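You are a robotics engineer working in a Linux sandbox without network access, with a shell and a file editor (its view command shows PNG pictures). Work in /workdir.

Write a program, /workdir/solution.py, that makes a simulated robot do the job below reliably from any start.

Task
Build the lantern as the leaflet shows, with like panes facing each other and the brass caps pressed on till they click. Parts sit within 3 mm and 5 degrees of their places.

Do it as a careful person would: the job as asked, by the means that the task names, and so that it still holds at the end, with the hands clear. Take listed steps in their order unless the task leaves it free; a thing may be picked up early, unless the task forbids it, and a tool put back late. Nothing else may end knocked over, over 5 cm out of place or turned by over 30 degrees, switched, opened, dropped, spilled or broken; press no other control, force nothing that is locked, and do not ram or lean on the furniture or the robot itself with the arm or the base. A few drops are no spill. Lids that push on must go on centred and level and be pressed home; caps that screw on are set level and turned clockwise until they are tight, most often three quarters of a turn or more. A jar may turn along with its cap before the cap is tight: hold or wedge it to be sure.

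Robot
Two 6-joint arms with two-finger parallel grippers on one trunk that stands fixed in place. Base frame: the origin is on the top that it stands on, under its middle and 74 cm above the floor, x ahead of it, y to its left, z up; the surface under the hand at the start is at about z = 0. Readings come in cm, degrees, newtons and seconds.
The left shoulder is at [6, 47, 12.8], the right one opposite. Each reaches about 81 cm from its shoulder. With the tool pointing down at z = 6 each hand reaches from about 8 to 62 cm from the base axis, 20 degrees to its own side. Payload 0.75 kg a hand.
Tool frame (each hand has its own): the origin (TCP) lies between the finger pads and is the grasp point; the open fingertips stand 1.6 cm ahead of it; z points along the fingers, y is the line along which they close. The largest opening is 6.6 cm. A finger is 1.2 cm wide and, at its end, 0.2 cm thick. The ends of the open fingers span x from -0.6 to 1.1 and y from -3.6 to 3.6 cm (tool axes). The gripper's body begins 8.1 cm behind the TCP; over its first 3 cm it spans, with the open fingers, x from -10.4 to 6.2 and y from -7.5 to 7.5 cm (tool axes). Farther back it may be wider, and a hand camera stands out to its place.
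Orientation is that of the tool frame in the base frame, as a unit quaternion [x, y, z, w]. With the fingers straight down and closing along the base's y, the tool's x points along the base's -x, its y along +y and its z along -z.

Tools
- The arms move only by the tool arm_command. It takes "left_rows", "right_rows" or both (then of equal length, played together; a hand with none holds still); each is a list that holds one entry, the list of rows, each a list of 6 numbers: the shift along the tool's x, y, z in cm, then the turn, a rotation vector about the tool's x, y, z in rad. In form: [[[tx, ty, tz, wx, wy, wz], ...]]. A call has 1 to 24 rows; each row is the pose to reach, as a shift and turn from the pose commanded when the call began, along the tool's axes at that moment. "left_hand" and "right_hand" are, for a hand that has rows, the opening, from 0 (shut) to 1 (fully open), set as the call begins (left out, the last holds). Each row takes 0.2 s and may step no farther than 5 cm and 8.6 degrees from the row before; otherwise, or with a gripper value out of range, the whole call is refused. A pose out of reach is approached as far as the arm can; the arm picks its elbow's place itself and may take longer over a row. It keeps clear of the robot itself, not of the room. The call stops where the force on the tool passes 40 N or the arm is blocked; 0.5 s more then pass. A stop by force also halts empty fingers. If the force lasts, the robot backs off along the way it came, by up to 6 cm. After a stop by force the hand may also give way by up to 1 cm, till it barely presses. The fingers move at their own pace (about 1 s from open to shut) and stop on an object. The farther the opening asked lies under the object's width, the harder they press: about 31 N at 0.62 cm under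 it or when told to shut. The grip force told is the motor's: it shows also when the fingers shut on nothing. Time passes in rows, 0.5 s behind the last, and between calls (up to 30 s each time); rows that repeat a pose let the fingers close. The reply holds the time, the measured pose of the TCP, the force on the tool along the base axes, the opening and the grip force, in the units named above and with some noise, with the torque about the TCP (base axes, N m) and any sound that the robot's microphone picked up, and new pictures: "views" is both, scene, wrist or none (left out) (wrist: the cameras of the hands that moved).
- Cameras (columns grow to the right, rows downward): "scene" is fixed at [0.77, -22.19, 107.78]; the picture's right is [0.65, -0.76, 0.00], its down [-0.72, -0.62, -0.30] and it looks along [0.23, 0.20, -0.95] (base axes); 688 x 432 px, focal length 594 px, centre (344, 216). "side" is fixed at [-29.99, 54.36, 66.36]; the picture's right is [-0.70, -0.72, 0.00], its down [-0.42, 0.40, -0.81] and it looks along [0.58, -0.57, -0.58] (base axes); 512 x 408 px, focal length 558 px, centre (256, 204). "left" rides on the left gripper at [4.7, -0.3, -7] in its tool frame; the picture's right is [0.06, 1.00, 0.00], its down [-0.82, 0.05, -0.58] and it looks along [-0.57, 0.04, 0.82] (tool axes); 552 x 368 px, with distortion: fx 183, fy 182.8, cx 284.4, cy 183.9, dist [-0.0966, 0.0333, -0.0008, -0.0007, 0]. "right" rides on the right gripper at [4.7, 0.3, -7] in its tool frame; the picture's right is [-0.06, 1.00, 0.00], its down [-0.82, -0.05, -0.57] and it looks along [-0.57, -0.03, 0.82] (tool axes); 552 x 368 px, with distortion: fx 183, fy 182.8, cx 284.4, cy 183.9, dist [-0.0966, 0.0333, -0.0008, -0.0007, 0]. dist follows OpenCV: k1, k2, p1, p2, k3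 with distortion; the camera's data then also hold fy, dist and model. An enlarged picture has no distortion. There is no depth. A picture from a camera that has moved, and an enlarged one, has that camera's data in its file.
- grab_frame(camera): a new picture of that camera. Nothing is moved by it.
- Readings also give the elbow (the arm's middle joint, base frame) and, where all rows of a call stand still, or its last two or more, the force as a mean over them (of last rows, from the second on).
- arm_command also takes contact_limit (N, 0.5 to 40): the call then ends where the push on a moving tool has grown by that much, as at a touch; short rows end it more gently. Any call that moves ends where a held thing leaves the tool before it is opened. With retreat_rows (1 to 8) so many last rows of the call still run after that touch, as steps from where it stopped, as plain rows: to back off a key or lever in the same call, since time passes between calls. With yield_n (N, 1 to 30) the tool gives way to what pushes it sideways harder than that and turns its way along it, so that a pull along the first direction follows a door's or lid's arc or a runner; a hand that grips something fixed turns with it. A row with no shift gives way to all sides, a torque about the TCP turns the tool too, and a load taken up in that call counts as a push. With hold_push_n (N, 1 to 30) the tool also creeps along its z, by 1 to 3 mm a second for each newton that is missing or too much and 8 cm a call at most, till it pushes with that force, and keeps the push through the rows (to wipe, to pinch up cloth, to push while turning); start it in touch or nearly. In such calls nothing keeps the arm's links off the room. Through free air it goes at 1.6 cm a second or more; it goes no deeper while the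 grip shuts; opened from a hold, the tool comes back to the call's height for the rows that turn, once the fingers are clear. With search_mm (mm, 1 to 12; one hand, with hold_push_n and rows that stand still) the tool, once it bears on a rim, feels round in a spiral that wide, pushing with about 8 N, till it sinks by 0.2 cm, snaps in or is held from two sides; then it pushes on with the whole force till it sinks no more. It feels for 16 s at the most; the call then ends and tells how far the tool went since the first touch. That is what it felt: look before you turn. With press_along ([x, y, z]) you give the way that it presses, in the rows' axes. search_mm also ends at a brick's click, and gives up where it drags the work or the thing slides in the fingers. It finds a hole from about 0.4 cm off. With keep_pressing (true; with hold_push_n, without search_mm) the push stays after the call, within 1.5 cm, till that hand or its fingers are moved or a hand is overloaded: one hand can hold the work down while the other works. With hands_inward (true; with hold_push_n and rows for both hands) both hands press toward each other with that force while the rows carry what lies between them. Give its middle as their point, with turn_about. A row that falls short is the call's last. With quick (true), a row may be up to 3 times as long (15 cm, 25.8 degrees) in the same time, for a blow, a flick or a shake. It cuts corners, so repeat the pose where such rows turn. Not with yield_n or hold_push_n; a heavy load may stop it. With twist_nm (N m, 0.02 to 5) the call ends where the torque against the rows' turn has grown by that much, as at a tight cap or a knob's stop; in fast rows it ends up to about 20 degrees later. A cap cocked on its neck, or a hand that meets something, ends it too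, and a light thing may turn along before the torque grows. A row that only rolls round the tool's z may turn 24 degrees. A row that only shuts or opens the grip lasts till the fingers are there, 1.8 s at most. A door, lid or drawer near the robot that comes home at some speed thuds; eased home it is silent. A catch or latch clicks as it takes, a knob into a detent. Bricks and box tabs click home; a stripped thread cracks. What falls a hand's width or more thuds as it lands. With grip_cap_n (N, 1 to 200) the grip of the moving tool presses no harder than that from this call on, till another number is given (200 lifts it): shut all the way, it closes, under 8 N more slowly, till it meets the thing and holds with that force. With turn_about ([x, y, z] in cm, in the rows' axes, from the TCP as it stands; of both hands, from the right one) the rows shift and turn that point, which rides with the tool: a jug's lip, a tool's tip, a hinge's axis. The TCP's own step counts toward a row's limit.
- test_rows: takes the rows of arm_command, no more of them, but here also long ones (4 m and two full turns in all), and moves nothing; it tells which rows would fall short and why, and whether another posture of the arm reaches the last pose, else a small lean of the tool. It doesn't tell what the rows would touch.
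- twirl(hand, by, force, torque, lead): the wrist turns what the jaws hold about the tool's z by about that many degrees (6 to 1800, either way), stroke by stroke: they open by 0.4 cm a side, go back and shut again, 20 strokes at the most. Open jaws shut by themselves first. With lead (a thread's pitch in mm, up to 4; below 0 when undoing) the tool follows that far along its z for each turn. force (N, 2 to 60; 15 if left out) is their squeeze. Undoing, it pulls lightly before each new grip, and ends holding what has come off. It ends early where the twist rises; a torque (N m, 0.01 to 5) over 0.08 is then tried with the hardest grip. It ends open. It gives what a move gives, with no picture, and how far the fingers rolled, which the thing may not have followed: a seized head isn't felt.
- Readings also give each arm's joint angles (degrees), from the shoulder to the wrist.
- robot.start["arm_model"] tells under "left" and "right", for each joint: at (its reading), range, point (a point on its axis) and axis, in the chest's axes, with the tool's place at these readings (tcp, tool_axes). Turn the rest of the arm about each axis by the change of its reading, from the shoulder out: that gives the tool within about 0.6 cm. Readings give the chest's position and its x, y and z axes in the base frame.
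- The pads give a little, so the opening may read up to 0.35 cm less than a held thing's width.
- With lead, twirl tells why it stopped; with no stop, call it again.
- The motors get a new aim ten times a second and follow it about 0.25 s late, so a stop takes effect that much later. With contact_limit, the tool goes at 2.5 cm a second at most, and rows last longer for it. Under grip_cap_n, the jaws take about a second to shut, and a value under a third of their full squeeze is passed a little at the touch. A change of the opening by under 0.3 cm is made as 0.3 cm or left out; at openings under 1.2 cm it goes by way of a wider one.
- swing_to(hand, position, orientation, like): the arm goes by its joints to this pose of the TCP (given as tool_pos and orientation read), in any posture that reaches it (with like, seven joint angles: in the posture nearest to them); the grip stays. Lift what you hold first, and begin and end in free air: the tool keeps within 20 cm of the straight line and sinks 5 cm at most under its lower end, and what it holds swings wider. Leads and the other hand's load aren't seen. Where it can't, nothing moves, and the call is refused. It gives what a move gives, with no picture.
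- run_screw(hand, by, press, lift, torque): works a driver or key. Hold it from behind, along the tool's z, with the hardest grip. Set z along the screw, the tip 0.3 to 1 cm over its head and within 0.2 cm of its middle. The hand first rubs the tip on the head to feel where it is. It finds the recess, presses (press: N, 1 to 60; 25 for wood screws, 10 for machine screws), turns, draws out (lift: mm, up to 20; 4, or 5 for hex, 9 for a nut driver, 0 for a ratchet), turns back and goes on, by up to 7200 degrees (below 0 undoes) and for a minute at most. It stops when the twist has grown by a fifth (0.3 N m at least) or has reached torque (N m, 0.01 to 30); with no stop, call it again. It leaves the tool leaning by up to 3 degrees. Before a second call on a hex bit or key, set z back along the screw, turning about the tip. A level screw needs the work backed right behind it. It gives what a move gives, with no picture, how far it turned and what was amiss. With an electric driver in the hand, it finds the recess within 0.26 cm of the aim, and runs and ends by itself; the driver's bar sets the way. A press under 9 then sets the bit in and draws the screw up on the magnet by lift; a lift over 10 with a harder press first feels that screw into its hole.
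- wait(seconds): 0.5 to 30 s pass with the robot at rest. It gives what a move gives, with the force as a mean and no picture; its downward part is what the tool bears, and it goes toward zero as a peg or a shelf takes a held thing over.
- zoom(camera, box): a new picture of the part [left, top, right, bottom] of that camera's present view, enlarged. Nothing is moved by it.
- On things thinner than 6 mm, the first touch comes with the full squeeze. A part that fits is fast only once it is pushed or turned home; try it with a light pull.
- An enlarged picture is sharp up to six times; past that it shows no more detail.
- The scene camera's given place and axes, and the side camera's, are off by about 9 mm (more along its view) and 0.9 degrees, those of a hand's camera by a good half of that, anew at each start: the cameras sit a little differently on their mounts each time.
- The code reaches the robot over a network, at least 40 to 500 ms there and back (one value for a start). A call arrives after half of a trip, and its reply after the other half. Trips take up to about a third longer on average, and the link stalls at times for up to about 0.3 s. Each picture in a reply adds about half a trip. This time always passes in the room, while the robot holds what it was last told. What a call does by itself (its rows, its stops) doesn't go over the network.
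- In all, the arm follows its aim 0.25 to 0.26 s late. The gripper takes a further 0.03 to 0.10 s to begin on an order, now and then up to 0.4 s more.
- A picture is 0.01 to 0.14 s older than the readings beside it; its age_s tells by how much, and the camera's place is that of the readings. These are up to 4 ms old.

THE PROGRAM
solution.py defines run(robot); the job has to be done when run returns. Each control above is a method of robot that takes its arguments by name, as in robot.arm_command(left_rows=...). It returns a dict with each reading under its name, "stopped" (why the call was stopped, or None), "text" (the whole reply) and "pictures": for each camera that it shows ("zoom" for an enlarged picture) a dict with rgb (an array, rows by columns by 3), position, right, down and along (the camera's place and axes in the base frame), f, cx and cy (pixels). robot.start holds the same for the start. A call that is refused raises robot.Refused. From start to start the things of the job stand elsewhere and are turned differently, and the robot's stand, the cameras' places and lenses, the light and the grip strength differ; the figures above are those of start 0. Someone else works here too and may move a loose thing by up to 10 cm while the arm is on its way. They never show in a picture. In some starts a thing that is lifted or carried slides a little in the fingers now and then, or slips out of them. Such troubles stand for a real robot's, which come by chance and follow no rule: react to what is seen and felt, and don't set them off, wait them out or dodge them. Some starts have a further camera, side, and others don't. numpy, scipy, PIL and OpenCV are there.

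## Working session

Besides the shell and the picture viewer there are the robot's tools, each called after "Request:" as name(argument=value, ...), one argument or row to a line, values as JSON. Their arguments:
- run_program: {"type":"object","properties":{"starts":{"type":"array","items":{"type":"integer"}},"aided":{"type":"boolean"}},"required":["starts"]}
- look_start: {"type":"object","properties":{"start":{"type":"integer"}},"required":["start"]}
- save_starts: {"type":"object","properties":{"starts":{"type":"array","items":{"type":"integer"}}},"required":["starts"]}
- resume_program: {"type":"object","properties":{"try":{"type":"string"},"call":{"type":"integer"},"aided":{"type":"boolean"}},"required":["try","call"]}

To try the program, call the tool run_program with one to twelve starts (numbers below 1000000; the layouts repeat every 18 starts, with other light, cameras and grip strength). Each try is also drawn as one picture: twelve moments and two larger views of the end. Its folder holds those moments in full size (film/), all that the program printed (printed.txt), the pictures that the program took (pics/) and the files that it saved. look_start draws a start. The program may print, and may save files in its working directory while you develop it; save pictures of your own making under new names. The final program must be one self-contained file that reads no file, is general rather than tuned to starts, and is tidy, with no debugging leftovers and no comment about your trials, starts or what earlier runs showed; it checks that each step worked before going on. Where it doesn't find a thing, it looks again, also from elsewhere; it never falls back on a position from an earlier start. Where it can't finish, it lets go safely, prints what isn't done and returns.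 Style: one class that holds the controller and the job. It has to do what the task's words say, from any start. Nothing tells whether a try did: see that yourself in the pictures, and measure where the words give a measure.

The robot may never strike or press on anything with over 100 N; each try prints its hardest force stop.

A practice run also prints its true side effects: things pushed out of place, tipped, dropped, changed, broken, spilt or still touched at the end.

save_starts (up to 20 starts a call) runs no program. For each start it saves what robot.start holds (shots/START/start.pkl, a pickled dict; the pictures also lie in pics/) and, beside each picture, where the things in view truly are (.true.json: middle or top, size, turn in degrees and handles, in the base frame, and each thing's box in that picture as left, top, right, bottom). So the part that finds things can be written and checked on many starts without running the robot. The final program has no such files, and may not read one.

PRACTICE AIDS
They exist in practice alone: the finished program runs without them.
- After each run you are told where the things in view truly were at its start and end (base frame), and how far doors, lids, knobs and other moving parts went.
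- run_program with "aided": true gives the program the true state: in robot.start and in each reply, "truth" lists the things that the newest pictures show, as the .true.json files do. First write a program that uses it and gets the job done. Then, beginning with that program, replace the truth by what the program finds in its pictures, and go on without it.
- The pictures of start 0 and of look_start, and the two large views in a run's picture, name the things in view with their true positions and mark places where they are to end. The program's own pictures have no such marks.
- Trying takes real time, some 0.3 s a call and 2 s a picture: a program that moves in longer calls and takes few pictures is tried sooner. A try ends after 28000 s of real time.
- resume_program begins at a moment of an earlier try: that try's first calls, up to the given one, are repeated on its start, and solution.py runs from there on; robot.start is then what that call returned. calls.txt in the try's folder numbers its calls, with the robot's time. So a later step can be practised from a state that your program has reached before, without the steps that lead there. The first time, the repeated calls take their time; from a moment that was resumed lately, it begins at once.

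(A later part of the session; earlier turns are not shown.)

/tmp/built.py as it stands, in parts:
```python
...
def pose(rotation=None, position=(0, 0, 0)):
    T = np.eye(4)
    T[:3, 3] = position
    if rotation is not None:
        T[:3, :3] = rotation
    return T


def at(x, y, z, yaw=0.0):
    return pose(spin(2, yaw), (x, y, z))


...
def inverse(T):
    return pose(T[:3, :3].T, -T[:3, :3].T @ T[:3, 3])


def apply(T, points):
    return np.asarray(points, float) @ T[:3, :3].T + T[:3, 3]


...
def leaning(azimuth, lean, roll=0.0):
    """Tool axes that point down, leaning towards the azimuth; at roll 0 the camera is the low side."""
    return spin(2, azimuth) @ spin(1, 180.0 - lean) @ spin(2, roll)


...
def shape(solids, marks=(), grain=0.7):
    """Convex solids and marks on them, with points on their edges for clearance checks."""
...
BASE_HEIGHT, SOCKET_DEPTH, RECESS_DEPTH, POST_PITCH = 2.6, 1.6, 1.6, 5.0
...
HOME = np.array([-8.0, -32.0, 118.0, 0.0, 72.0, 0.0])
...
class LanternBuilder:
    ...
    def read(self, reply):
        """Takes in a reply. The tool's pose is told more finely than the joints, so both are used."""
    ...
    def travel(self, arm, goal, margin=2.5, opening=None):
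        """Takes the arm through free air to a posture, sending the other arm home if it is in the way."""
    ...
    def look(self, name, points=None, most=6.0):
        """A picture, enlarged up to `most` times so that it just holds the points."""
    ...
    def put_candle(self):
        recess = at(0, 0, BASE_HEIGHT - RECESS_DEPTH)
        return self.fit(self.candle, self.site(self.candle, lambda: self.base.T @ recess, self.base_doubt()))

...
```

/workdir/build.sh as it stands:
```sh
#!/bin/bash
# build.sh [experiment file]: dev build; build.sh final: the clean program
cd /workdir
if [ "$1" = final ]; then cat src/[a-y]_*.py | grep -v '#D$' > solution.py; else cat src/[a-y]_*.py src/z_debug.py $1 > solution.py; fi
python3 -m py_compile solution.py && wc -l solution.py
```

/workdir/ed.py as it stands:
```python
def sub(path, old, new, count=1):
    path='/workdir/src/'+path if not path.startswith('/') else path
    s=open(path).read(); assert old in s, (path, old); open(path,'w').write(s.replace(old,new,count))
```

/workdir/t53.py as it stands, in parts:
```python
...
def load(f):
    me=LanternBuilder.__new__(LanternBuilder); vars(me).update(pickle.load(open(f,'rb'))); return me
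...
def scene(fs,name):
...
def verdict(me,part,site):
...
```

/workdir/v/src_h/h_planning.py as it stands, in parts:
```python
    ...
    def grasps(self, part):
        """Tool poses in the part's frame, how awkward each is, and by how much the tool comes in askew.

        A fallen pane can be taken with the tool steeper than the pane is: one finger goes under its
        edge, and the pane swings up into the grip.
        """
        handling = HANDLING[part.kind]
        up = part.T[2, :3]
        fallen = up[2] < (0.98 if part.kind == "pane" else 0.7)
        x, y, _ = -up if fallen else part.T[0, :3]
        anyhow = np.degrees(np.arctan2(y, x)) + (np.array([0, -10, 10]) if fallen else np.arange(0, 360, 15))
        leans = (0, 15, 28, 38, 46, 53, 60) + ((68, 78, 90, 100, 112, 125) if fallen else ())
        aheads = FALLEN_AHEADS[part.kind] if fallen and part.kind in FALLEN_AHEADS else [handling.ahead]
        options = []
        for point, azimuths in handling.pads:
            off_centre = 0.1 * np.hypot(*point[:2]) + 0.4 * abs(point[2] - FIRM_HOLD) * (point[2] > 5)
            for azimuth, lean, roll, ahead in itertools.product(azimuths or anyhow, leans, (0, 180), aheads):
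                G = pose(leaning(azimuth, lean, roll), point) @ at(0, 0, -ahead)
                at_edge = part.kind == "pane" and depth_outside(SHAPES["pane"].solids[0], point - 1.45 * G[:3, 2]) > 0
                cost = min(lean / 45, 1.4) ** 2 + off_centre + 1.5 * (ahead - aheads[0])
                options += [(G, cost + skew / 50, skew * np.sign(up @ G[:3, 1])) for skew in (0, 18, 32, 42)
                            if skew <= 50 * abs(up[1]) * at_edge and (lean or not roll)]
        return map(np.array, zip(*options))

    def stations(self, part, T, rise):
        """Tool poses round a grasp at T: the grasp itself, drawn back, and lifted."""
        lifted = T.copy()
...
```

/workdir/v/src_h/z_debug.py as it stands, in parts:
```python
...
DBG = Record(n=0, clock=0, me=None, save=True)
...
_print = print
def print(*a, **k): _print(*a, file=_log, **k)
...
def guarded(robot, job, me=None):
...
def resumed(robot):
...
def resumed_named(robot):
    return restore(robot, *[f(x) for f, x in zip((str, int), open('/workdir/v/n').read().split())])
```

```bash
cd /workdir; cat src/e_control.py; cat src/z_debug.py | head -150; cat x5.py
```

```text
# ---------------------------------------------------------------- the job

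class LanternBuilder:
    """Drives both arms, keeps track of the kit and builds the lantern."""

    def __init__(self, robot):
        self.robot = robot
        self.lenses = robot.start["pictures"]
        self.rng = np.random.default_rng(0)
        self.arms = [self.new_arm(name, side) for name, side in zip(HANDS, (-1, 1))]
        self.bodies = []
        self.cameras = {}
        self.board_colours = {}
        self.robot_pose = np.eye(4)
        self.snapped = False
        self.candle, self.lid, *self.caps = map(new_part, ["candle", "lid"] + ["cap"] * 4)
        self.posts = {}
        self.read(robot.start)

    def new_arm(self, name, side):
        start = self.robot.start
        tool = pose(Rotation.from_quat(start[name + "_orientation"]).as_matrix(), start[name + "_tool_pos"])
        return Record(name=name, side=side, shoulder=pose(None, SHOULDER * (1, -side, 1)), q=None, aim=None,
                      factors=LEAD_FACTORS.copy(), factor_doubt=np.diag(LEAD_DEVIATIONS.ravel() ** 2),
                      width=FULL_OPENING, held=None, grip=None, sightings=[],
                      mount=inverse(tool) @ camera_pose(start["pictures"][name]),
                      calibration=np.zeros(len(CALIBRATION_PRIOR)), doubt=np.diag(CALIBRATION_PRIOR ** 2))

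    def other(self, arm):
        return self.arms[arm is self.arms[0]]

    # ------------------------------------------------------------ readings and kinematics

    def read(self, reply):
        """Takes in a reply. The tool's pose is told more finely than the joints, so both are used."""
        self.snapped |= any(sound in reply["text"].lower() for sound in ("snap", "click"))
        weights = 1 / np.r_[[0.012] * 3, [0.0009] * 3]
        for arm in self.arms:
            q = np.delete(np.array(reply[arm.name + "_joint angles"], float), 2)
            told = pose(Rotation.from_quat(reply[arm.name + "_orientation"]).as_matrix(),
                        reply[arm.name + "_tool_pos"])
            J = tool_jacobian(arm.side, q) * weights[:, None]
            miss = offset(told, arm.shoulder @ link_poses(arm.side, q)[3]) * weights
            arm.q = q + np.linalg.solve(J.T @ J + np.eye(6) / 0.035 ** 2, J.T @ miss)
            arm.width = reply[arm.name + "_width"]
            arm.force = np.array(reply[arm.name + "_wrist_force"])
            if arm.held:
                arm.held.T = self.tool(arm) @ arm.grip
                if arm.width < 0.4 * HANDLING[arm.held.kind].width:
                    print(f"The {arm.held.kind} has slipped out of the fingers.")
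                    arm.held.lost, arm.held = True, None

    def foot(self, arm, calibration):
        return self.robot_pose @ arm.shoulder @ small_poses(calibration[..., 8:14])

    def links(self, arm, q=None, calibration=None):
        q = arm.q if q is None else q
        calibration = arm.calibration if calibration is None else calibration
        foot = self.foot(arm, calibration)
        return [foot @ T for T in link_poses(arm.side, q + joint_errors(q, calibration))]

    def tool(self, arm, q=None):
        """Where the tool truly is at these joint readings."""
        return self.links(arm, q)[3]

    def eye(self, arm, q, calibration):
        return self.links(arm, q, calibration)[3] @ arm.mount @ small_poses(calibration[..., 14:])

    def solve(self, arm, T):
        """The joint readings at which the tool truly has these poses."""
        true = joint_angles(arm.side, inverse(self.foot(arm, arm.calibration)) @ T)
        return true - joint_errors(true - arm.calibration[:6], arm.calibration)

    # ------------------------------------------------------------ moving

    def send(self, arm, aims, opening=None):
        """Plays joint aims as rows. Tells whether they all ran."""
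        poses, last = [link_poses(arm.side, arm.aim)[3]], arm.aim
        for aim in aims:
            step = offset(link_poses(arm.side, aim)[3], poses[-1])
            count = int(max(np.linalg.norm(step[:3]) / 4.6, np.degrees(np.linalg.norm(step[3:])) / 8.2)) + 1
            poses += list(link_poses(arm.side, np.linspace(last, aim, count + 1)[1:])[3])
            last = aim
        hand = {} if opening is None else {arm.name + "_hand": float(np.clip(opening / FULL_OPENING, 0, 1))}
        for first in range(0, len(poses) - 1, 24):
            rows = offset(inverse(poses[first]) @ np.array(poses[first + 1:first + 25]), np.eye(4))
            reply = self.robot.arm_command(**{arm.name + "_rows": [rows.tolist()]}, **hand)
            self.read(reply)
            hand = {}
            if reply["stopped"] or "out of reach" in reply["text"]:
                self.take_aim(arm, arm.q)
                return False
        arm.aim = last
        return True

    def aims_for(self, arm, q, directions):
        """The aims that bring the joints to q when they move in these directions (0: at rest)."""
        aims = q + (lead_terms(arm.side, q, directions) * arm.factors).sum(-1)
        if arm.held:
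            weight = 0.0981 * HANDLING[arm.held.kind].mass
            aims -= weight * lever_arms(arm.side, q, apply(arm.grip, arm.held.shape.centre)) / STIFFNESS
        return aims

    def take_aim(self, arm, q):
        """Rows count from the commanded pose; a swing to a posture close by makes that pose known."""
        aim = self.aims_for(arm, q, np.zeros(6))
        T = arm.shoulder @ link_poses(arm.side, aim)[3]
        try:
            self.read(self.robot.swing_to(hand=arm.name, position=T[:3, 3].tolist(),
                                          orientation=Rotation.from_matrix(T[:3, :3]).as_quat().tolist(),
                                          like=np.insert(aim, 2, 0).tolist()))
        except self.robot.Refused:
            aim = self.aims_for(arm, arm.q, np.zeros(6))
        arm.aim = aim

    def follow(self, arm, path, opening=None, touching=False):
        """Leads the joints along a path, each aim running ahead by what friction holds back."""
        start = trailing = arm.q
        directions = []
        for q in path:
            trailing = np.clip(trailing, q - 0.03, q + 0.03)
            directions.append((q - trailing) / 0.03)
        aims = list(self.aims_for(arm, np.array(path), np.array(directions)))
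        done = self.send(arm, aims + aims[-1:], opening)
        if done and not touching:
            self.learn_leads(arm, start, path[-1], directions[-1])
        return done

    def learn_leads(self, arm, start, goal, directions):
        """Updates the lead factors from where the joints have come to rest in free air."""
        moved = arm.q - start
        directions = np.where(abs(goal - start) > 0.08, directions, np.where(abs(moved) > 0.12, np.sign(moved), 0))
        used = np.flatnonzero(abs(directions) > 0.9)
        arm.factor_doubt += np.kron(np.eye(6), np.diag([0.02 + 0.05 * min(abs(moved).max() / 30, 1), 0, 0, 0]) ** 2)
        H = (np.eye(6)[:, :, None] * lead_terms(arm.side, arm.q, directions)).reshape(6, 24)[used]
        miss = (arm.aim - self.aims_for(arm, arm.q, directions))[used]
        wobble = np.linalg.inv(tool_jacobian(arm.side, arm.q))[used, 3:] * np.radians(0.22)
        S = H @ arm.factor_doubt @ H.T + wobble @ wobble.T + 0.07 ** 2 * np.eye(len(used))
        if len(used) and miss @ np.linalg.solve(S, miss) < 60:
            gain = np.linalg.solve(S, H @ arm.factor_doubt).T
            arm.factors += (gain @ miss).reshape(6, 4)
            arm.factor_doubt -= gain @ H @ arm.factor_doubt

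    def forget_leads(self, arm):
        """Leads that were learnt while the hand touched something are wrong, so the learning starts anew."""
        arm.factors, arm.factor_doubt = LEAD_FACTORS.copy(), np.diag(LEAD_DEVIATIONS.ravel() ** 2)

    def set_fingers(self, arm, opening):
        return self.send(arm, [arm.aim] * 3, opening)

    def glide(self, arm, T, pace=1.0, opening=None, touching=False):
        """Moves the tool in a straight line, by pace cm a row. Tells whether it could."""
        start = self.tool(arm)
        step = offset(T, start)
        count = int(max(np.linalg.norm(step[:3]), np.degrees(np.linalg.norm(step[3:])) / 3) / pace) + 1
        path = self.solve(arm, np.array([nudged(start, step * (k + 1) / count) for k in range(count)]))
        if not np.isfinite(path).all() or abs(np.diff(np.vstack([arm.q, path]), axis=0)).max() > 25:
            return False
        return self.follow(arm, path, opening, touching)

    def settle(self, arm, T, point=(0, 0, 0), within=0.1, rounds=4, pace=0.6):
        """Glides to T, and again till this point of the tool is where T wants it. Tells the miss."""
        goal = T
        for _ in range(rounds):
            if not self.glide(arm, goal, pace):
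                return np.inf
            now = self.tool(arm)
            miss = apply(T, point) - apply(now, point)
            askew = np.degrees(np.linalg.norm(offset(T, now)[3:])) > 1.0
            if np.linalg.norm(miss * (1, 1, 0.5)) < within and not askew:
                break
            goal = T if askew else shifted(now, miss)
        return np.linalg.norm(miss * (1, 1, 0.5))

    def arm_bodies(self, arm, q=None, width=None):
        """The links from the turret out, then the two fingers."""
        links = self.links(arm, q)
        half = (arm.width if width is None else width) / 2
        return ([Record(shape=s, T=T) for s, T in zip(LINK_SHAPES, links)]
                + [Record(shape=s, T=links[3] @ at(0, side * half, 0)) for s, side in zip(FINGERS, (-1, 1))])

    def surroundings(self, arm):
        return self.without(arm.held) + self.arm_bodies(self.other(arm))

    def clearance(self, arm, q, things, limit, width=None):
        """Room between the things and the arm in this posture, with what it holds."""
        parts = self.arm_bodies(arm, q, width)[2:]
        if arm.held:
            parts.append(Record(shape=arm.held.shape, T=parts[1].T @ arm.grip))
        return least_gap(parts, things, min(limit, self.room_at_foot(arm, parts[1:], limit + 2) - 1.5))

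    def room_at_foot(self, arm, parts, limit):
        """The robot keeps a hand's body, the first of the parts, away from its arm's foot; the rest may come closer."""
        zone = [Record(shape=FOOT_ZONE, T=self.robot_pose @ arm.shoulder)]
        return least_gap(parts[:1], zone, least_gap(parts[1:], zone, limit - 2) + 2)

    def connect(self, arm, start, goal, things, margin):
        """Postures to pass from start to goal, or None. The room kept grows from both ends up to the margin."""
        marks = np.array([(0, 0, 0), (-6, 0, -9)])
        ends = [(apply(self.tool(arm, q), marks), self.clearance(arm, q, things, margin)) for q in (start, goal)]

        def clear(a, b):
            count = int(self.effort(arm, a, b) * 2.5) + 2
            for q in sorted(np.linspace(a, b, count + 1)[1:], key=lambda q: abs(q - (a + b) / 2).sum()):
                now = apply(self.tool(arm, q), marks)
                need = min(margin, *(gap - 0.3 + 0.2 * np.linalg.norm(now - end, axis=1).max() for end, gap in ends))
                if self.clearance(arm, q, things, need) < need:
                    return False
            return True

        def raised(q, lift, fold):
            return np.clip(q + (0, -lift, fold, 0, 0, 0), JOINT_RANGE[0] - 5, JOINT_RANGE[1] + 3)

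        ways = [[]]
        for lift, fold in ((7, 0), (14, 0), (20, 12), (28, 5), (35, 30)):
            first, second = raised(start, lift, fold), raised(goal, lift, fold)
            ways += [[(first + second) / 2], [first, second]]
        ways += [[HOME], [raised(start, 14, 0), HOME, raised(goal, 14, 0)]]
        for _ in range(40):
            ways.append([raised(q + self.rng.normal(size=6) * (12, 0, 0, 15, 15, 30), *self.rng.uniform(-5, 35, 2))
                         for q in (start, goal)])
        for way in ways:
            stops = [start, *way, goal]
            if all(clear(a, b) for a, b in zip(stops, stops[1:])):
                return stops
        return None

    def way_out(self, arm, q, things, margin):
        """Postures that lead up from a cramped one in short steps, each the way that has the most room."""
        way, room = [q], self.clearance(arm, q, things, margin)
        while room < margin and len(way) < 4:
            T = self.tool(arm, way[-1])
            options = self.solve(arm, stack_poses(T[:3, :3], T[:3, 3] + np.vstack([ring(2.5, 3, sides=12), 4 * UP])))
            steps = [([self.clearance(arm, p, things, margin + 1) for p in np.linspace(way[-1], option, 4)[1:]], option)
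                     for option in options[strain(options) < np.inf]]
            gaps, best = max(steps, key=lambda step: sum(step[0]), default=([-np.inf], None))
            if min(gaps) < room - 0.3:
                break
            way, room = way + [best], gaps[-1]
        return way

    def route(self, arm, goal, margin):
        """Postures to pass on the way to the goal, or None. A cramped end is left and entered in short steps."""
        things = self.surroundings(arm)
        stops = self.connect(arm, arm.q, goal, things, margin)
        if stops is None:
            out, into = (self.way_out(arm, q, things, margin) for q in (arm.q, goal))
            if len(out + into) > 2:
                between = self.connect(arm, out.pop(), into.pop(), things, margin)
                print("WAY OUT", len(out), len(into), between and len(between), margin)  #D
                return between and out + between + into[::-1]
        return stops

    def effort(self, arm, a, b):
        """The rows that a move by the joints takes at full pace."""
        T = link_poses(arm.side, np.linspace(a, b, 9))[3]
        steps = offset(T[1:], T[:-1])
        return 8 * max(np.linalg.norm(steps[:, :3], axis=1).max() / 3.8,
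                       np.degrees(np.linalg.norm(steps[:, 3:], axis=1)).max() / 7.5, abs(b - a).max() / 80)

    def travel(self, arm, goal, margin=2.5, opening=None):
        """Takes the arm through free air to a posture, sending the other arm home if it is in the way."""
        if not np.isfinite(goal).all():
            return False
        other = self.other(arm)
        crowded = self.clearance(arm, goal, self.arm_bodies(other), 3) < 3
        stops = None if crowded else self.route(arm, goal, margin)
        if stops is None and abs(other.q - HOME).max() > 5:
            self.go_through(other, self.route(other, HOME, margin))
        stops = stops or self.route(arm, goal, margin) or self.route(arm, goal, margin / 2)
        return self.go_through(arm, stops, opening)

    def go_through(self, arm, stops, opening=None):
        if stops is None:
            return False
        path = []
        for a, b in zip(stops, stops[1:]):
            count = int(self.effort(arm, a, b)) + 4
            pace = np.minimum(np.minimum(np.arange(count) + 1, count - np.arange(count)), 3)
            path += list(a + np.outer(np.cumsum(pace) / pace.sum(), b - a))
        done = self.follow(arm, path, opening)
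        if done and np.linalg.norm((self.tool(arm) - self.tool(arm, path[-1]))[:3, 3]) > 1.1:
            print("RESET LEADS", arm.q - path[-1])  #D
            self.forget_leads(arm)
        return done


# ======== development hooks
import pickle, time, os, traceback, copy
np.set_printoptions(precision=2, suppress=True, linewidth=200)
DBG = Record(n=0, clock=0, me=None, save=True)
def overlay(view, bodies, sc=1, step=4, col=(0, 255, 0), im=None):
    if im is None: im = cv2.resize(view.rgb[:, :, ::-1], None, fx=sc, fy=sc, interpolation=cv2.INTER_CUBIC)
    for b in bodies:
        p, d = visible_edges(view, b, bodies, step)
        for u in project(view, apply(b.T, p)) * sc: im[int(u[1]), int(u[0])] = col
    return im
def deg6(o): return np.r_[o[:3], np.degrees(o[3:])]
def slim(v):
    return Record(**{k: x for k, x in vars(v).items() if k not in ('maps', 'image')})
_adjust = adjust
def adjust(views, bodies, free, *a, **k):
    _adjust(views, bodies, free, *a, **k)
    if not DBG.save: return
    DBG.n += 1
    os.makedirs('ov', exist_ok=True)
    print('  [%d] t=%.0f' % (DBG.n, DBG.clock), ' '.join('%s %.2f/%d d%.2f' % (v.name, v.match, v.count, np.linalg.norm(offset(v.T, v.prior)[:3])) for v in views),
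          '|', ' '.join('%s %.2f/%d %s' % (b.kind, b.match, b.count, deg6(offset(b.T, b.prior))) for b in free))
    cv2.imwrite('ov/%03d.jpg' % DBG.n, np.hstack([cv2.copyMakeBorder(overlay(v, bodies), 0, max(w.size[1] for w in views) - v.size[1], 0, 0, 0) for v in views]), [cv2.IMWRITE_JPEG_QUALITY, 92, cv2.IMWRITE_JPEG_SAMPLING_FACTOR, cv2.IMWRITE_JPEG_SAMPLING_FACTOR_444])
_read = LanternBuilder.read
def read(self, reply):
    DBG.clock = reply['clock']; DBG.last = reply
    extra = [l for l in reply['text'].split('\n') if l.strip() and not (l.startswith(('left_', 'right_', 'chest', 'clock')) or 'joints allow' in l or 'head pan' in l or 'stops so far' in l)]
    if reply['stopped'] or extra: print('  !! t=%.0f' % DBG.clock, reply['stopped'], extra)
    _read(self, reply)
LanternBuilder.read = read
def quiet(name):
    f = getattr(LanternBuilder, name)
    def g(self, *a, **k):
        old, DBG.save = DBG.save, False
        try: return f(self, *a, **k)
        finally: DBG.save = old
    setattr(LanternBuilder, name, g)
quiet('find_board')
import sys
_log = open('log.txt', 'w', buffering=1)
_print = print
def print(*a, **k): _print(*a, file=_log, **k)
def add_truth(me):
    th = me.robot.start['truth']; b = np.array([t for t in th if t['name'] == 'lantern base'][0]['centre']) * [1, 1, 0]
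    for t in th:
        k = t['name'].split()[-1]
        if k in ROUND and t['tilt'] < 45: me.add(k, at(*(np.array(t['centre']) - b - UP * t['size'][2] / 2)))
def dump(me, name='state.pkl', **more):
    more.update(board_colours=me.board_colours)
    pickle.dump(dict(bodies=me.bodies, arms=me.arms, robot_pose=me.robot_pose, cameras=me.cameras, **more), open(name, 'wb'))

def tell_truth(me, body):
    th = DBG.truth
    if not th: return
    o = DBG.origin
    near = [t for t in th if t['name'].split()[-1] == body.kind]
    if not near: return
    c = apply(body.T, body.shape.centre)
    t = min(near, key=lambda t: np.linalg.norm(np.array(t['centre']) - o - c))
    print('      truth', body.kind, np.array(t['centre']) - o, 'yaw', t['yaw'], 'tilt', t['tilt'], '| est', c, 'yaw %.1f tilt %.1f' % (np.degrees(np.arctan2(body.T[1, 0], body.T[0, 0])), angle_between(body.T[:3, 2], UP)))
DBG.truth = None
_look = LanternBuilder.look
def look(self, *a, **k):
    zoom = self.robot.zoom
    def z(**kw):
        r = zoom(**kw); DBG.truth = r.get('truth'); DBG.clock = r.get('clock', DBG.clock); return r
    self.robot = Record(start=self.robot.start, zoom=z, real=self.robot)
    try: return _look(self, *a, **k)
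    finally: self.robot = self.robot.real
LanternBuilder.look = look
_measure = LanternBuilder.measure
def measure(self, views, doubts):
    _measure(self, views, doubts)
    if DBG.save and doubts: tell_truth(self, doubts[0][0])
LanternBuilder.measure = measure
def traced(name):
    f = getattr(LanternBuilder, name)
    def g(self, *a, **k):
        t0, c0 = DBG.clock, time.process_time()
        r = f(self, *a, **k)
        print('  <%s> t=%.0f..%.0f cpu %.1f -> %s' % (name, t0, DBG.clock, time.process_time() - c0, r if isinstance(r, (bool, float, np.bool_, type(None))) else '.'))
        return r
    setattr(LanternBuilder, name, g)
for _n in ('take', 'put', 'sits', 'settle', 'travel', 'post_hand', 'examine'): traced(_n)

_likeliest = LanternBuilder.likeliest
def likeliest(self, part, views, guesses, doubt):
    old, DBG.save = DBG.save, False
    try: s = _likeliest(self, part, views, guesses, doubt)
    finally: DBG.save = old
    if DBG.save:
        print('   likeliest', part.kind, len(guesses), 'score %.2f tint %.2f' % (s, self.tint_share(part, views)), apply(part.T, part.shape.centre), part.T[:3, 2], [v.name for v in views])
        DBG.n += 1
        if len(guesses) > 1 or part.kind == 'post' and doubt[0, 0] > 0.01: pickle.dump(dict(views=[slim(v) for v in views], guesses=guesses, doubt=doubt, part=part, bodies=self.bodies, colours=self.board_colours), open('ov/like%03d.pkl' % DBG.n, 'wb'))
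        if len(guesses) == 1 and doubt[0, 0] > 0.01: cv2.imwrite('ov/%03d_%s.jpg' % (DBG.n, part.kind), np.hstack([cv2.copyMakeBorder(overlay(v, [part]), 0, max(w.size[1] for w in views) - v.size[1], 0, 0, 0) for v in views]), [cv2.IMWRITE_JPEG_QUALITY, 92, cv2.IMWRITE_JPEG_SAMPLING_FACTOR, cv2.IMWRITE_JPEG_SAMPLING_FACTOR_444])
    return s
LanternBuilder.likeliest = likeliest

class Counting:
    def __init__(self, robot, n=0): self.real, self.start, self.Refused = robot, robot.start, robot.Refused; DBG.calls = n
    def __getattr__(self, name):
        f = getattr(self.real, name)
        def g(**k):
            DBG.calls += 1; return f(**k)
        return g
def snapshot(me):
    os.makedirs('st', exist_ok=True)
    pickle.dump({k: v for k, v in vars(me).items() if k != 'robot' and not callable(v)}, open('st/%04d.pkl' % DBG.calls, 'wb')); print('STATE', DBG.calls, 't=%.0f' % DBG.clock)
def restore(robot, run, n):
    me = LanternBuilder.__new__(LanternBuilder); vars(me).update(pickle.load(open('/workdir/runs/%s/st/%04d.pkl' % (run, n), 'rb')))
    me.robot = Counting(robot, n); return me
_fit = LanternBuilder.fit
def fit(self, part, site):
    if DBG.save: snapshot(self)
    return _fit(self, part, site)
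LanternBuilder.fit = fit
for _n in ('press', 'search', 'fit'): traced(_n)
def guarded(robot, job, me=None):
    me = me or LanternBuilder(Counting(robot)); t0 = time.process_time()
    th = robot.start.get('truth')
    if th:
        b = [t for t in th if t['name'] == 'lantern base']
        DBG.origin = np.array(b[0]['centre'] if b else inverse(me.robot_pose)[:3, 3].round(1)) * [1, 1, 0]
    try: job(me)
    except Exception: traceback.print_exc(file=_log); _print('EXC')
    finally:
        snapshot(me); L = open('log.txt').read()
        _print([l for l in L.split('\n') if l.startswith(('Not done', 'The lantern'))], 'snaps', L.count('heard: snap'), 'cpu %.0f' % (time.process_time() - t0))
def resumed(robot):
    import glob
    for f in sorted(glob.glob('/workdir/runs/*/st/*.pkl'), reverse=True):
        run, n = f.split('/')[3], int(f[-8:-4])
        try: C = [l.split() for l in open('/workdir/runs/%s/calls.txt' % run) if l[0].isdigit()]
        except OSError: continue
        c = [c for c in C if int(c[0]) == n]
        if c and abs(float(c[0][1]) - robot.start.get('clock', -1)) < 0.06:
            me = restore(robot, run, n)
            if abs(me.arms[0].q - np.delete(robot.start['left_joint angles'], 2)).max() < 0.5: print('RESUMED', run, n); return me
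def resumed_named(robot):
    return restore(robot, *[f(x) for f, x in zip((str, int), open('/workdir/v/n').read().split())])
def run(robot): guarded(robot, lambda me: me.build())
```

```bash
cd /workdir; ls runs/048_start293/ runs/048_start293/film | head -40; cat src/g_finding.py
```

```text
runs/048_start293/:
calls.txt
film
film.png
log.txt
ov
pics
printed.txt
solution.py
st

runs/048_start293/film:
00_0s.png
01_24s.png
02_45s.png
03_70s.png
04_91s.png
05_111s.png
06_128s.png
07_152s.png
08_206s.png
09_259s.png
10_307s.png
11_344s.png

    # ------------------------------------------------------------ finding parts

    def tint_map(self, view, tint):
        return tinted(view, tint, np.median(self.board_colours.get(view.name) or self.board_colours["scene"], 0))

    def tint_share(self, part, views, tint=None, halo=False):
        """The share of the part's telling points, or of a halo round its outline, that show its tint."""
        points = 1.25 * part.shape.points - 0.25 * part.shape.centre if halo else LOOKS[part.kind].points
        points, found = apply(part.T, points), [[]]
        for view in views if tint or part.tint else ():
            shown = in_picture(view, points) & ~unseen(view, points, self.without(part))
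            if halo:
                shown &= ~hidden(view.T[:3, 3], 2 * points - view.T[:3, 3], [part], 0.1)
            column, row = project(view, points[shown]).astype(int).T
            found.append(self.tint_map(view, tint or part.tint)[row, column])
        found = np.concatenate(found)
        return found.sum() / (len(found) + 1)

    def overviews(self):
        """Fresh pictures of the table: from the fixed cameras first, then from hands that go round it."""
        for arm in self.arms:
            self.travel(arm, HOME, opening=FULL_OPENING)
        fields = [np.array(list(itertools.product((-30, 25), (y - 17, y + 17), (2,)))) for y in (-38, -8, 22)]
        views = [self.look(name, field) for name in self.cameras for field in fields]
        for view in views:
            self.measure([view], [])
        yield views
        for places in (((11, 0), (-14, 5), (15, 26), (-12, 30)), ((0, 0), (0, 14), (5, 42), (-22, 18), (-24, -6))):
            views = []
            for arm in self.arms:
                for x, y in places:
                    views += self.survey(arm, (x, -arm.side * y))
                self.travel(arm, HOME)
            yield views

    def traces(self, part, views):
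        """Places where the part's tint shows and nothing that is known explains it, the clearest first."""
        corner, cell, areas = np.array([-40.0, -70.0]), 0.5, np.zeros((150, 260), np.float32)
        height = 3.0 if part.kind in ("candle", "lid") else 1.0
        colourful = [b for b in self.bodies if b.kind not in FLOORS]
        for view in views:
            uv = 2 * np.argwhere(self.tint_map(view, part.tint)[::2, ::2])[:, ::-1]
            stride = len(uv) // 4000 + 1
            rays = np.c_[(uv[::stride] - view.centre) / view.f, np.ones(len(uv[::stride]))] @ view.T[:3, :3].T
            rays = rays[unit(rays)[:, 2] < -0.45]
            rays = rays[~hidden(view.T[:3, 3], view.T[:3, 3] - rays * view.T[2, 3] / rays[:, 2:], colourful, 0.5)]
            seen = np.zeros_like(areas)
            for level in {BOARD_TOP / 2, 3.6, self.frame.T[2, 3] + FRAME_HEIGHT if self.frame.placed else 3.6}:
                depth = (level + height - view.T[2, 3]) / rays[:, 2]
                points = view.T[:3, 3] + depth[:, None] * rays
                index = np.floor((points[:, :2] - corner) / cell).astype(int)
                keep = np.flatnonzero((depth > 5) & ((index >= 0) & (index < areas.shape)).all(1))
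                keep = keep[abs(floor_under(points[keep], self.bodies) - level) < 1]
                keep = keep[~unseen(view, points[keep], self.bodies)]
                np.add.at(seen, tuple(index[keep].T), stride * (2 * depth[keep] / view.f) ** 2)
            areas += cv2.GaussianBlur(np.minimum(seen, 0.5), (0, 0), 3 if part.kind in ("candle", "pane") else 1.5)
        places = []
        while len(places) < 5 and areas.max() > 0.025:
            i, j = np.unravel_index(areas.argmax(), areas.shape)
            places.append(corner + (np.array([i, j]) + 0.5) * cell)
            cv2.circle(areas, (int(j), int(i)), 6, 0, -1)
        return places

    def silhouettes(self, pane, views, place):
        """The poses near a place in which a pane best covers what shows of its tint."""
        others, charts = [b for b in self.without(pane) if b.kind not in ("table", "board", "robot")], []
        for view in views:
            found = self.tint_map(view, pane.tint)[2::4, 2::4]
            uv = 4 * np.argwhere(found | True)[:, ::-1] + 2
            rays = np.c_[(uv - view.centre) / view.f, np.ones(len(uv))] @ view.T[:3, :3].T
            far = view.T[:3, 3] + rays * (view.T[2, 3] - 0.5) / np.maximum(-rays[:, 2:], 0.2)
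            chart = np.where(found.ravel(), 1, 0.7 * (unseen(view, far, others) - 1))
            chart[hidden(view.T[:3, 3], far, [b for b in others if b.tint == pane.tint], 0.3)] = 0
            charts.append((view, chart.reshape(found.shape) * ((view.T[:3, 3] - (*place, 5)) ** 2).sum()))
        starts = [pose(spin(2, heading) @ spin(0, tilt), (*place, 5)) @ at(0, 0, -PANE_HEIGHT / 2)
                  for heading in SQUARE for tilt in (30, 90)]
        for doubt in (spread(2.5, 25), spread(0.6, 6)):
            fits = sorted((search_silhouette(charts, T, doubt, self.rng) for T in starts), key=lambda fit: -fit[1])
            starts = [T @ flip(turn) for T, _ in fits[:3] for turn in (0, 90)]
        return [T if T[2, 2] > 0 else T @ flip(180) for T, _ in fits[:4]]

    def outlines(self, part, views):
        """For a part without a tint of its own: the place near its last one where its edges fit best."""
        last = part.T
        guesses = [T for step in itertools.product((-8, -4, 0, 4, 8), repeat=2)
                   for T in self.resting(part, last[:2, 3] + step)[:1]]
        self.likeliest(part, views, guesses, spread((2, 2, 0.4), (2, 2, 25)))
        found, part.T = part.T, last
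        return [found]

    def resting(self, part, place):
        """The poses in which a part may lie with its telling points at the place."""
        looks, poses = LOOKS[part.kind], []
        floors = [b for b in self.bodies if b.kind in FLOORS]
        for tilt in looks.tilts:
            for heading in range(0, 360 if tilt or part.kind not in ROUND else 1, 30):
                R = spin(2, heading) @ spin(0, tilt)
                T = pose(R, np.r_[place, 40] - R @ looks.points.mean(0))
                points = apply(T, part.shape.points)
                levels = np.percentile(floor_under(points, floors), (15, 85), method="nearest")
                poses += [shifted(T, (level - points[:, 2].min()) * UP) for level in levels[int(np.ptp(levels) < 0.5):]]
                if part.kind == "post" and np.ptp(levels) >= 0.5:
                    poses[-2:] = [let_down(part.shape, poses[-1], floors)]
        return poses

    def likeliest(self, part, views, guesses, doubt):
        """Gives the part the pose that fits best, starting from each guess. Tells how well it fits."""
        steady = [Record(**{**vars(view), "prior": view.T, "covariance": view.fitted,
                            "blockers": view.blockers + self.without(part)}) for view in views]
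        results = []
        for T in guesses:
            part.T = part.prior = T
            part.covariance = about(doubt, -T[:3, :3] @ LOOKS[part.kind].points.mean(0))
            part.T = nudged(T, search_edges(self.edge_groups(views, [part], 7), T[:3, 3], part.covariance, self.rng))
            for view, original in zip(steady, views):
                view.T = original.T
            adjust(steady, [part], [part], (3, 2, 1.5, 1.2))
            gap = least_gap([part], self.without(part), 2.0)
            seated = any(np.linalg.norm((part.T - seat)[:3, 3]) < 0.6 for seat in part.haunts)
            afloat = 0 if seated else max(gap - 0.3, -gap - (0.9 if part.kind == "pane" else 0.3), 0)
            score = part.match * min(part.count / 30, 1) + 0.3 * (self.tint_share(part, views) - afloat)
            spill = part.kind == "cap" and self.tint_share(part, views, halo=True)
            results.append((score + 0.1 * seated - spill, score, part.T))
        _, score, part.T = max(results, key=lambda result: result[0])
        return score

    def find_grooves(self, post, views):
        """Of a post's four turns about its axis, gives it the one whose grooves the pictures show."""
        def evidence(T):
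            self.likeliest(post, views, [T], spread(0.02, 0.3))
            print("   grooves %.2f %d %.1f" % (post.match, post.count, (post.match - 0.3) * post.count), T[:3, 0])  #D
            return (post.match - 0.3) * post.count

        post.T = max([post.T @ at(0, 0, 0, yaw) for yaw in SQUARE], key=evidence)

    def examine(self, part, guesses, doubt, bar, again=True):
        """Looks from two sides for the part in one of these poses. Tells whether it fits better than the bar."""
        points = np.vstack([apply(T, part.shape.points[::len(part.shape.points) // 12]) for T in guesses])
        middle, margin = points.mean(0), 4.0 if part.kind == "pane" else 1.5
        frame = np.array(list(itertools.product(*zip(points.min(0) - margin, points.max(0) + margin))))
        sights = (points + middle) / 2
        views = self.pictures_of(sights, frame, self.cameras)
        self.bodies.append(part)
        part.T = guesses[0]
        for arm in sorted(self.arms, key=lambda arm: arm.side * middle[1]) * 2:
            if sum(view.name in HANDS for view in views) == 0 or len(views) < 2:
                if self.post_hand(arm, sights, views[-1].T[:3, 3] if views else middle, (30, 42, 55), without=part):
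                    views.append(self.look(arm.name, frame + 2 * np.sign(frame - middle)))
        self.bodies = self.without(part)
        if not views:
            return False
        self.measure(views, [])
        if part.kind == "pane":
            guesses, doubt = guesses + self.silhouettes(part, views, middle[:2]), spread(0.7, 7)
        self.bodies.append(part)
        self.likeliest(part, views, guesses, doubt)
        if part.kind == "cap":  # Standing or lying, a cap looks much the same unless the guess is close.
            guesses = [part.T] + self.resting(part, apply(part.T, part.shape.centre)[:2])
            self.likeliest(part, views, guesses, spread(0.25, (4, 4, 10)))
        score = self.likeliest(part, views, [part.T], spread(0.15, 4))
        framed = np.mean([in_picture(view, apply(part.T, part.shape.points)).mean() for view in views]) > 0.9
        again = again and (not framed or part.kind == "post" and len(guesses) > 1)
        part.lost = again or score < (bar if part.tint else 0.45)
        if part.lost:
            self.bodies = self.without(part)
        elif part.kind == "post":
            self.find_grooves(part, views)
        return not part.lost or again and score > 0.35 and self.examine(part, [part.T], doubt, bar, False)

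    def search(self, part, guesses=(), views=()):
        """Looks for a part where it is likely to be, then all over the table. Tells whether it was found."""
        self.bodies = self.without(part)
        if any(self.examine(part, [T], spread((0.3, 0.3, 0.2), 3), 0.65) for T in guesses):
            return True
        for pictures, bar in zip(itertools.chain([views], self.overviews()), (0.65, 0.6, 0.5, 0.45)):
            if part.kind == "pane":
                trials = (self.silhouettes(part, pictures, place)[:1] for place in self.traces(part, pictures))
            elif part.tint:
                trials = (self.resting(part, place) for place in self.traces(part, pictures))
            else:
                trials = [self.outlines(part, pictures)] if pictures else []
            if any(self.examine(part, poses, spread((0.6, 0.6, 0.3), (7, 7, 12)), bar) for poses in trials):
                return True
        return False
```

```bash
cd /workdir; cp -r src v/src_i; cat > /tmp/e.py <<'EOF'
from ed import sub
sub('h_planning.py','''                            if skew <= 50 * abs(up[1]) * at_edge and (lean or not roll)]
''','''                            if skew <= 50 * abs(up[1]) * at_edge and (lean or not roll)]
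        if fallen and part.kind == "candle":
            options += [(pose(leaning(anyhow[0] + turn, 90, roll), (0, 0, 2)) @ at(0, 0, -2.35), 2 + abs(turn) / 45, 0)
                        for turn in range(-50, 51, 10) for roll in (90, 270)]
''')
sub('h_planning.py','''        edge, and the pane swings up into the grip.
''','''        edge, and the pane swings up into the grip. A fallen candle can be taken by its ends, above the flame.
''')
EOF
PYTHONPATH=. python3 /tmp/e.py
cat > t54.py <<'EOF'
exec(open('t53.py').read().split("if __name__")[0])
me=load('runs/048_start293/st/0102.pkl'); part=me.candle
print(part.T, apply(inverse(me.robot_pose),apply(part.T,part.shape.centre)), part in me.bodies if False else any(b is part for b in me.bodies))
site=me.site(part,lambda: me.base.T@at(0,0,BASE_HEIGHT-RECESS_DEPTH))
t=time.time(); print(verdict(me,part,site), time.time()-t)
for f in sorted(glob.glob('v/mc/NONE*candle*')):
    fs,name,T=pickle.load(open(f,'rb')); me,part,site=scene(fs,name); part.T=T
    t=time.time(); print(f,verdict(me,part,site), time.time()-t)
EOF
python3 t54.py
```

```text
[[  0.38   0.03  -0.92 -26.1 ]
 [ -0.92   0.    -0.38  -3.33]
 [ -0.01   1.     0.03   1.96]
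 [  0.     0.     0.     1.  ]] [ 0.43 -7.57  2.04] True
REARRANGE candle [-26.1   -3.33   1.96] [ -8.  -18.    3.4] [-1.  0.  0.] right 2.47 [-0.33 -0.94  0.  ]
via 2.5 8.545079231262207
v/mc/NONE_17_candle_177182.pkl NONE 9.279942750930786
REARRANGE candle [21.78 20.55  2.  ] [-8.  16.   3.4] [-1.  0.  0.] left 2.67 [-0.45 -0.89  0.  ]
v/mc/NONE_17_candle_482212.pkl via 2.7 13.588872194290161
REARRANGE candle [21.31 23.35  2.  ] [-8.  16.   3.4] [-1.  0.  0.] left 2.44 [-0.29 -0.96  0.  ]
v/mc/NONE_17_candle_737687.pkl via 2.4 8.958306312561035
```

View /workdir/runs/048_start293/film/11_344s.png

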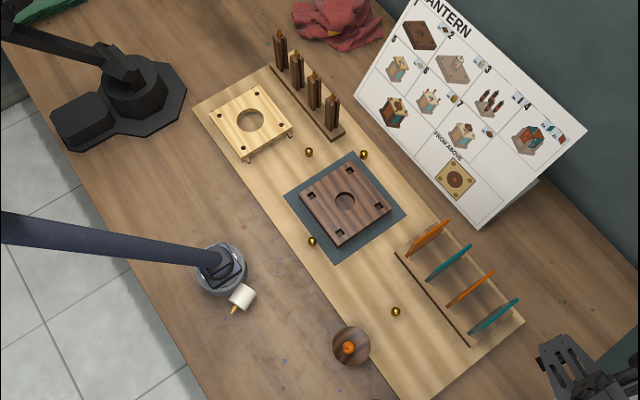

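```bash
cd /workdir; tail -n 30 x9.py x10.py x11.py x12.py; tail -3 runs/048_start293/calls.txt
```

```text
==> x9.py <==
def job(me):
    me.press_on_caps()
    for a in me.arms: me.travel(a, HOME)
    me.look('scene'); _print([(t['centre'][2], t['tilt']) for t in DBG.truth or [] if 'cap' in t['name']])
    _print(' '.join(' '.join(l.split()[:2]) if 'snap' not in l else 'SNAP' for l in open('log.txt') if l.strip().startswith(('press', 'FIT', '!!', 'RESET'))))
def run(robot): guarded(robot, job, resumed(robot) or resumed_named(robot))

==> x10.py <==
def job(me):
    me.snapped = False
    rd = LanternBuilder.read
    def deaf(self, reply):
        reply = dict(reply)
        if 'heard: snap' in reply['text']: print('  !! MUTED')
        reply['text'] = reply['text'].replace('snap', 'xx'); rd(self, reply)
    LanternBuilder.read = deaf
    me.press_on_caps()
    for a in me.arms: me.travel(a, HOME)
    me.look('scene'); _print([(t['centre'][2], t['tilt']) for t in DBG.truth or [] if 'cap' in t['name']])
    _print(' '.join(' '.join(l.split()[:2]) if 'pull' not in l else l for l in open('log.txt') if l.strip().startswith(('press', 'FIT', '!! MUT', '!! t', 'RESET', 'pull'))))
def run(robot): guarded(robot, job, resumed(robot) or resumed_named(robot))

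==> x11.py <==
CFG = eval(open('/workdir/v/cfg').read())
SIDES = (((-1, 1), (1, 1)), ((1, -1), (1, 1)), ((-1, -1), (1, -1)), ((-1, -1), (-1, 1)))
def inject(me, drops):
    put = me.put
    def dropping(arm, goal, site):
        if drops and np.linalg.norm(goal[:2, 3]) < 9 and (step := drops.pop(0)):
            step = np.array(step, float); step[3:] = np.radians(step[3:]); part = arm.held
            me.glide(arm, nudged(me.tool(arm), step)); print('INJECT', part.T[:3, 3])
            me.set_fingers(arm, 5.0); arm.held, part.lost = None, True
            me.glide(arm, shifted(me.tool(arm), 3 * UP))
            return False
        return put(arm, goal, site)
    me.put = dropping
def job(me):
    inject(me, CFG.get('drops', []))
    if CFG['what'] == 'pane':
        for _ in range(CFG.get('n', 1)):
            rest = sorted((p for p in me.all_of('pane') if not p.placed), key=lambda p: -p.T[1, 3])
            _print(me.fit(rest[0], me.groove_site(rest[0], SIDES[4 - len(rest)])))
    else: _print(getattr(me, CFG['what'])())
    for a in me.arms: me.travel(a, HOME)
    me.look('scene'); _print([(t['centre'], t['yaw'], t['tilt']) for t in DBG.truth or [] if CFG.get('show', 'pane') in t['name']])
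def run(robot): guarded(robot, job, resumed(robot) or resumed_named(robot))

==> x12.py <==
import re, json
def job(me):
    arm = me.arms[1]; robot = me.robot
    me.take_aim(arm, arm.q + (0, -4, 0, 0, 0, 0))
    me.send(arm, [HOME, np.array([45., -25, 130, 0, 70, 0])]); out = []; print(arm.q)
    for opening, bearings, zs in ((3.8, (10, 40, 66, 90), (1.9,)), (3.8, (66,), (3.3, 5.0)), (6.4, (66,), (1.9,))):
        me.set_fingers(arm, opening)
        here = arm.shoulder @ link_poses(1, arm.aim)[3]
        for b, z, lean, da, roll in itertools.product(bearings, zs, (0, 15, 22, 28, 38, 55), (-50, -25, -10, 0, 10, 25, 50), (0,)):
            R = leaning(b + 180 + da, lean, roll); d = spin(2, b)[:, 0]
            if roll and abs(da) < 20: continue
            rs = np.linspace(16.5, 10.5, 21)
            P = [pose(R, np.r_[6, -47, z] + r * d) for r in rs]
            P = [pose(R, np.r_[6, -47, 14] + 26 * d), pose(R, np.r_[6, -47, z] + 24 * d)] + P
            rows = offset(inverse(here) @ np.array(P), np.eye(4))
            try: t = robot.test_rows(right_rows=[rows.tolist()])['text']
            except robot.Refused as e: t = 'REFUSED ' + str(e)
            out.append(dict(opening=opening, b=b, z=z, lean=lean, da=da, roll=roll, text=t[:600]))
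    json.dump(out, open('guard.json', 'w'))
def run(robot): guarded(robot, job)
100 323.3 s zoom
101 338.6 s arm_command
102 344.0 s arm_command
```

```bash
cd /workdir; cat > x13.py <<'EOF'
def job(me):
    me.candle.lost = True; me.candle.haunts = [me.candle.T]
    _print(me.put_candle())
    for a in me.arms: me.travel(a, HOME)
    me.look('scene'); _print([(t['centre'], t['yaw'], t['tilt']) for t in DBG.truth or [] if 'candle' in t['name']])
def run(robot): guarded(robot, job, resumed(robot) or resumed_named(robot))
EOF
echo "048_start293 102" > v/n; ./build.sh x13.py
```

```text
2220 solution.py
```

Request:
resume_program(
  try="048_start293",
  call=102,
)

```text
start 293: the program ran to its end; ended at 516 s after 76 calls; force stops 0; side effects: none; picture: runs/049_start293/film.png
truly, at the start (base frame, cm): battery candle middle [8.0, -6.5, 2.0], turned -95.0 degrees; grooved post middle [37.0, 33.0, 8.8], turned -90.0 degrees; grooved post middle [37.0, 26.5, 8.8], turned -90.0 degrees; grooved post middle [37.0, 20.0, 8.8], turned -90.0 degrees; grooved post middle [37.0, 13.5, 8.8], turned -90.0 degrees; orange resin pane middle [36.0, -19.5, 6.6], turned 0.0 degrees; teal resin pane middle [36.0, -25.7, 6.6], turned 0.0 degrees; orange resin pane middle [36.0, -31.9, 6.6], turned 0.0 degrees; teal resin pane middle [36.0, -38.1, 6.6], turned 0.0 degrees; lantern top frame middle [23.0, 25.0, 3.0], turned -90.0 degrees; lantern lid middle [12.0, -26.9, 2.9], turned -174.0 degrees; brass cap middle [29.5, 11.5, 2.4], turned -91.0 degrees; brass cap middle [23.2, -26.8, 2.4], turned 150.0 degrees; brass cap middle [39.0, 4.0, 2.4], turned -52.0 degrees; brass cap middle [18.2, -5.8, 2.5], turned -21.0 degrees; lantern base middle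 [28.5, -3.0, 2.9], turned -90.0 degrees
truly, at the end (base frame, cm): battery candle middle [28.5, -3.0, 5.5], turned -45.0 degrees; grooved post middle [37.0, 33.0, 8.8], turned -90.0 degrees; grooved post middle [37.0, 26.5, 8.8], turned -90.0 degrees; grooved post middle [37.0, 20.0, 8.8], turned -90.0 degrees; grooved post middle [37.0, 13.5, 8.8], turned -90.0 degrees; orange resin pane middle [36.0, -19.5, 6.6], turned 0.0 degrees; teal resin pane middle [36.0, -25.7, 6.6], turned 0.0 degrees; orange resin pane middle [36.0, -31.9, 6.6], turned 0.0 degrees; teal resin pane middle [36.0, -38.1, 6.6], turned 0.0 degrees; lantern top frame middle [23.0, 25.0, 3.0], turned -90.0 degrees; lantern lid middle [11.9, -27.0, 2.9], turned -174.0 degrees; brass cap middle [29.5, 11.5, 2.4], turned -91.0 degrees; brass cap middle [23.2, -26.8, 2.4], turned 150.0 degrees; brass cap middle [39.0, 4.0, 2.4], turned -52.0 degrees; brass cap middle [18.2, -5.8, 2.5], turned -21.0 degrees; red t-shirt middle [56.7, 37.7, 3.1], its own corners (two of the hem, then the upper outer ends) [[64.5, 38.4, 0.1], [57.3, 37.4, 0.1], [51.6, 47.8, 0.1], [62.1, 30.2, 0.1]], the middle of its top edge [48.3, 40.1, 0.5], 20% lying open
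True
[]
[] snaps 0 cpu 35
```

```bash
cd /workdir; grep -v '^  \[' runs/049_start293/log.txt | cut -c1-200 | head -70
```

```text
RESUMED 048_start293 102
STATE 102 t=0
  <post_hand> t=0..351 cpu 0.5 -> True
   likeliest candle 1 score 0.97 tint 0.93 [-28.86  -4.37   1.98] [-0.92 -0.38  0.03] ['scene', 'side', 'right']
   likeliest candle 1 score 0.98 tint 0.93 [-28.87  -4.37   1.97] [-0.92 -0.38  0.03] ['scene', 'side', 'right']
  <examine> t=0..351 cpu 1.6 -> True
  <search> t=0..351 cpu 1.6 -> True
FIT candle [-26.15  -3.23   1.89] None
REARRANGE candle [-26.15  -3.23   1.89] [ -8.  -18.    3.4] [-1.  0.  0.] right 2.48 [-0.36 -0.93  0.  ]
  <travel> t=351..381 cpu 0.1 -> True
   inspect candle 0.73 0.97
  <settle> t=381..384 cpu 0.0 -> 0.0438106320660313
  <settle> t=384..389 cpu 0.0 -> 0.12193258654531698
   shut 4.0
  <take> t=351..390 cpu 0.5 -> True
  <travel> t=393..397 cpu 0.1 -> True
  <post_hand> t=397..405 cpu 0.6 -> True
  <settle> t=405..409 cpu 0.0 -> 0.10281541009492838
  <settle> t=409..410 cpu 0.0 -> 0.07299971712525086
  <settle> t=410..414 cpu 0.0 -> 0.04757491028916146
   entered [ 0.06  0.02 -0.96] [1.4 1.7 5.8]
   down [0.04 0.1  0.01] [ 1.9  1.6 15.3]
  <put> t=393..418 cpu 3.0 -> True
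   sits candle 0.62 [-0.    0.52  0.04  0.    0.3  -0.39]
  <sits> t=425..425 cpu 0.9 -> False
  <post_hand> t=425..433 cpu 0.5 -> True
   likeliest candle 1 score 0.75 tint 0.63 [-10.99 -17.44   3.43] [-1.   -0.03  0.03] ['side', 'right']
   likeliest candle 1 score 0.75 tint 0.63 [-10.99 -17.44   3.43] [-1.   -0.02  0.03] ['side', 'right']
  <examine> t=425..433 cpu 1.3 -> True
  <search> t=425..433 cpu 1.3 -> True
FIT candle [ -8.04 -17.36   3.33] ('right', np.float64(1.93), array([-0.18, -0.7 , -0.69]), array([-0.17, -0.67,  0.72]))
  <travel> t=433..440 cpu 0.1 -> True
   inspect candle 0.64 0.09
  <settle> t=440..443 cpu 0.0 -> 0.05321080010474906
  <settle> t=443..447 cpu 0.0 -> 0.0778351422242788
   shut 3.79
  <take> t=433..449 cpu 0.5 -> True
  <travel> t=452..467 cpu 0.3 -> True
  <post_hand> t=467..476 cpu 0.4 -> True
  <settle> t=476..482 cpu 0.0 -> 0.07218677444806902
  <settle> t=482..483 cpu 0.0 -> 0.09769058164719946
  <settle> t=483..488 cpu 0.0 -> 0.05340167528101222
   entered [-0.   -0.04 -1.12] [3.3 3.1 3.5]
   down [-0.03  0.02 -0.03] [5.7 3.6 7.6]
  <put> t=452..491 cpu 2.0 -> True
   sits candle 0.82 [-0.03  0.03 -0.06 -0.09 -0.12 -0.  ]
  <sits> t=498..498 cpu 0.5 -> True
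  <fit> t=0..498 cpu 34.3 -> True
  <travel> t=498..510 cpu 0.1 -> True
  <travel> t=510..515 cpu 0.1 -> True
STATE 178 t=515
```

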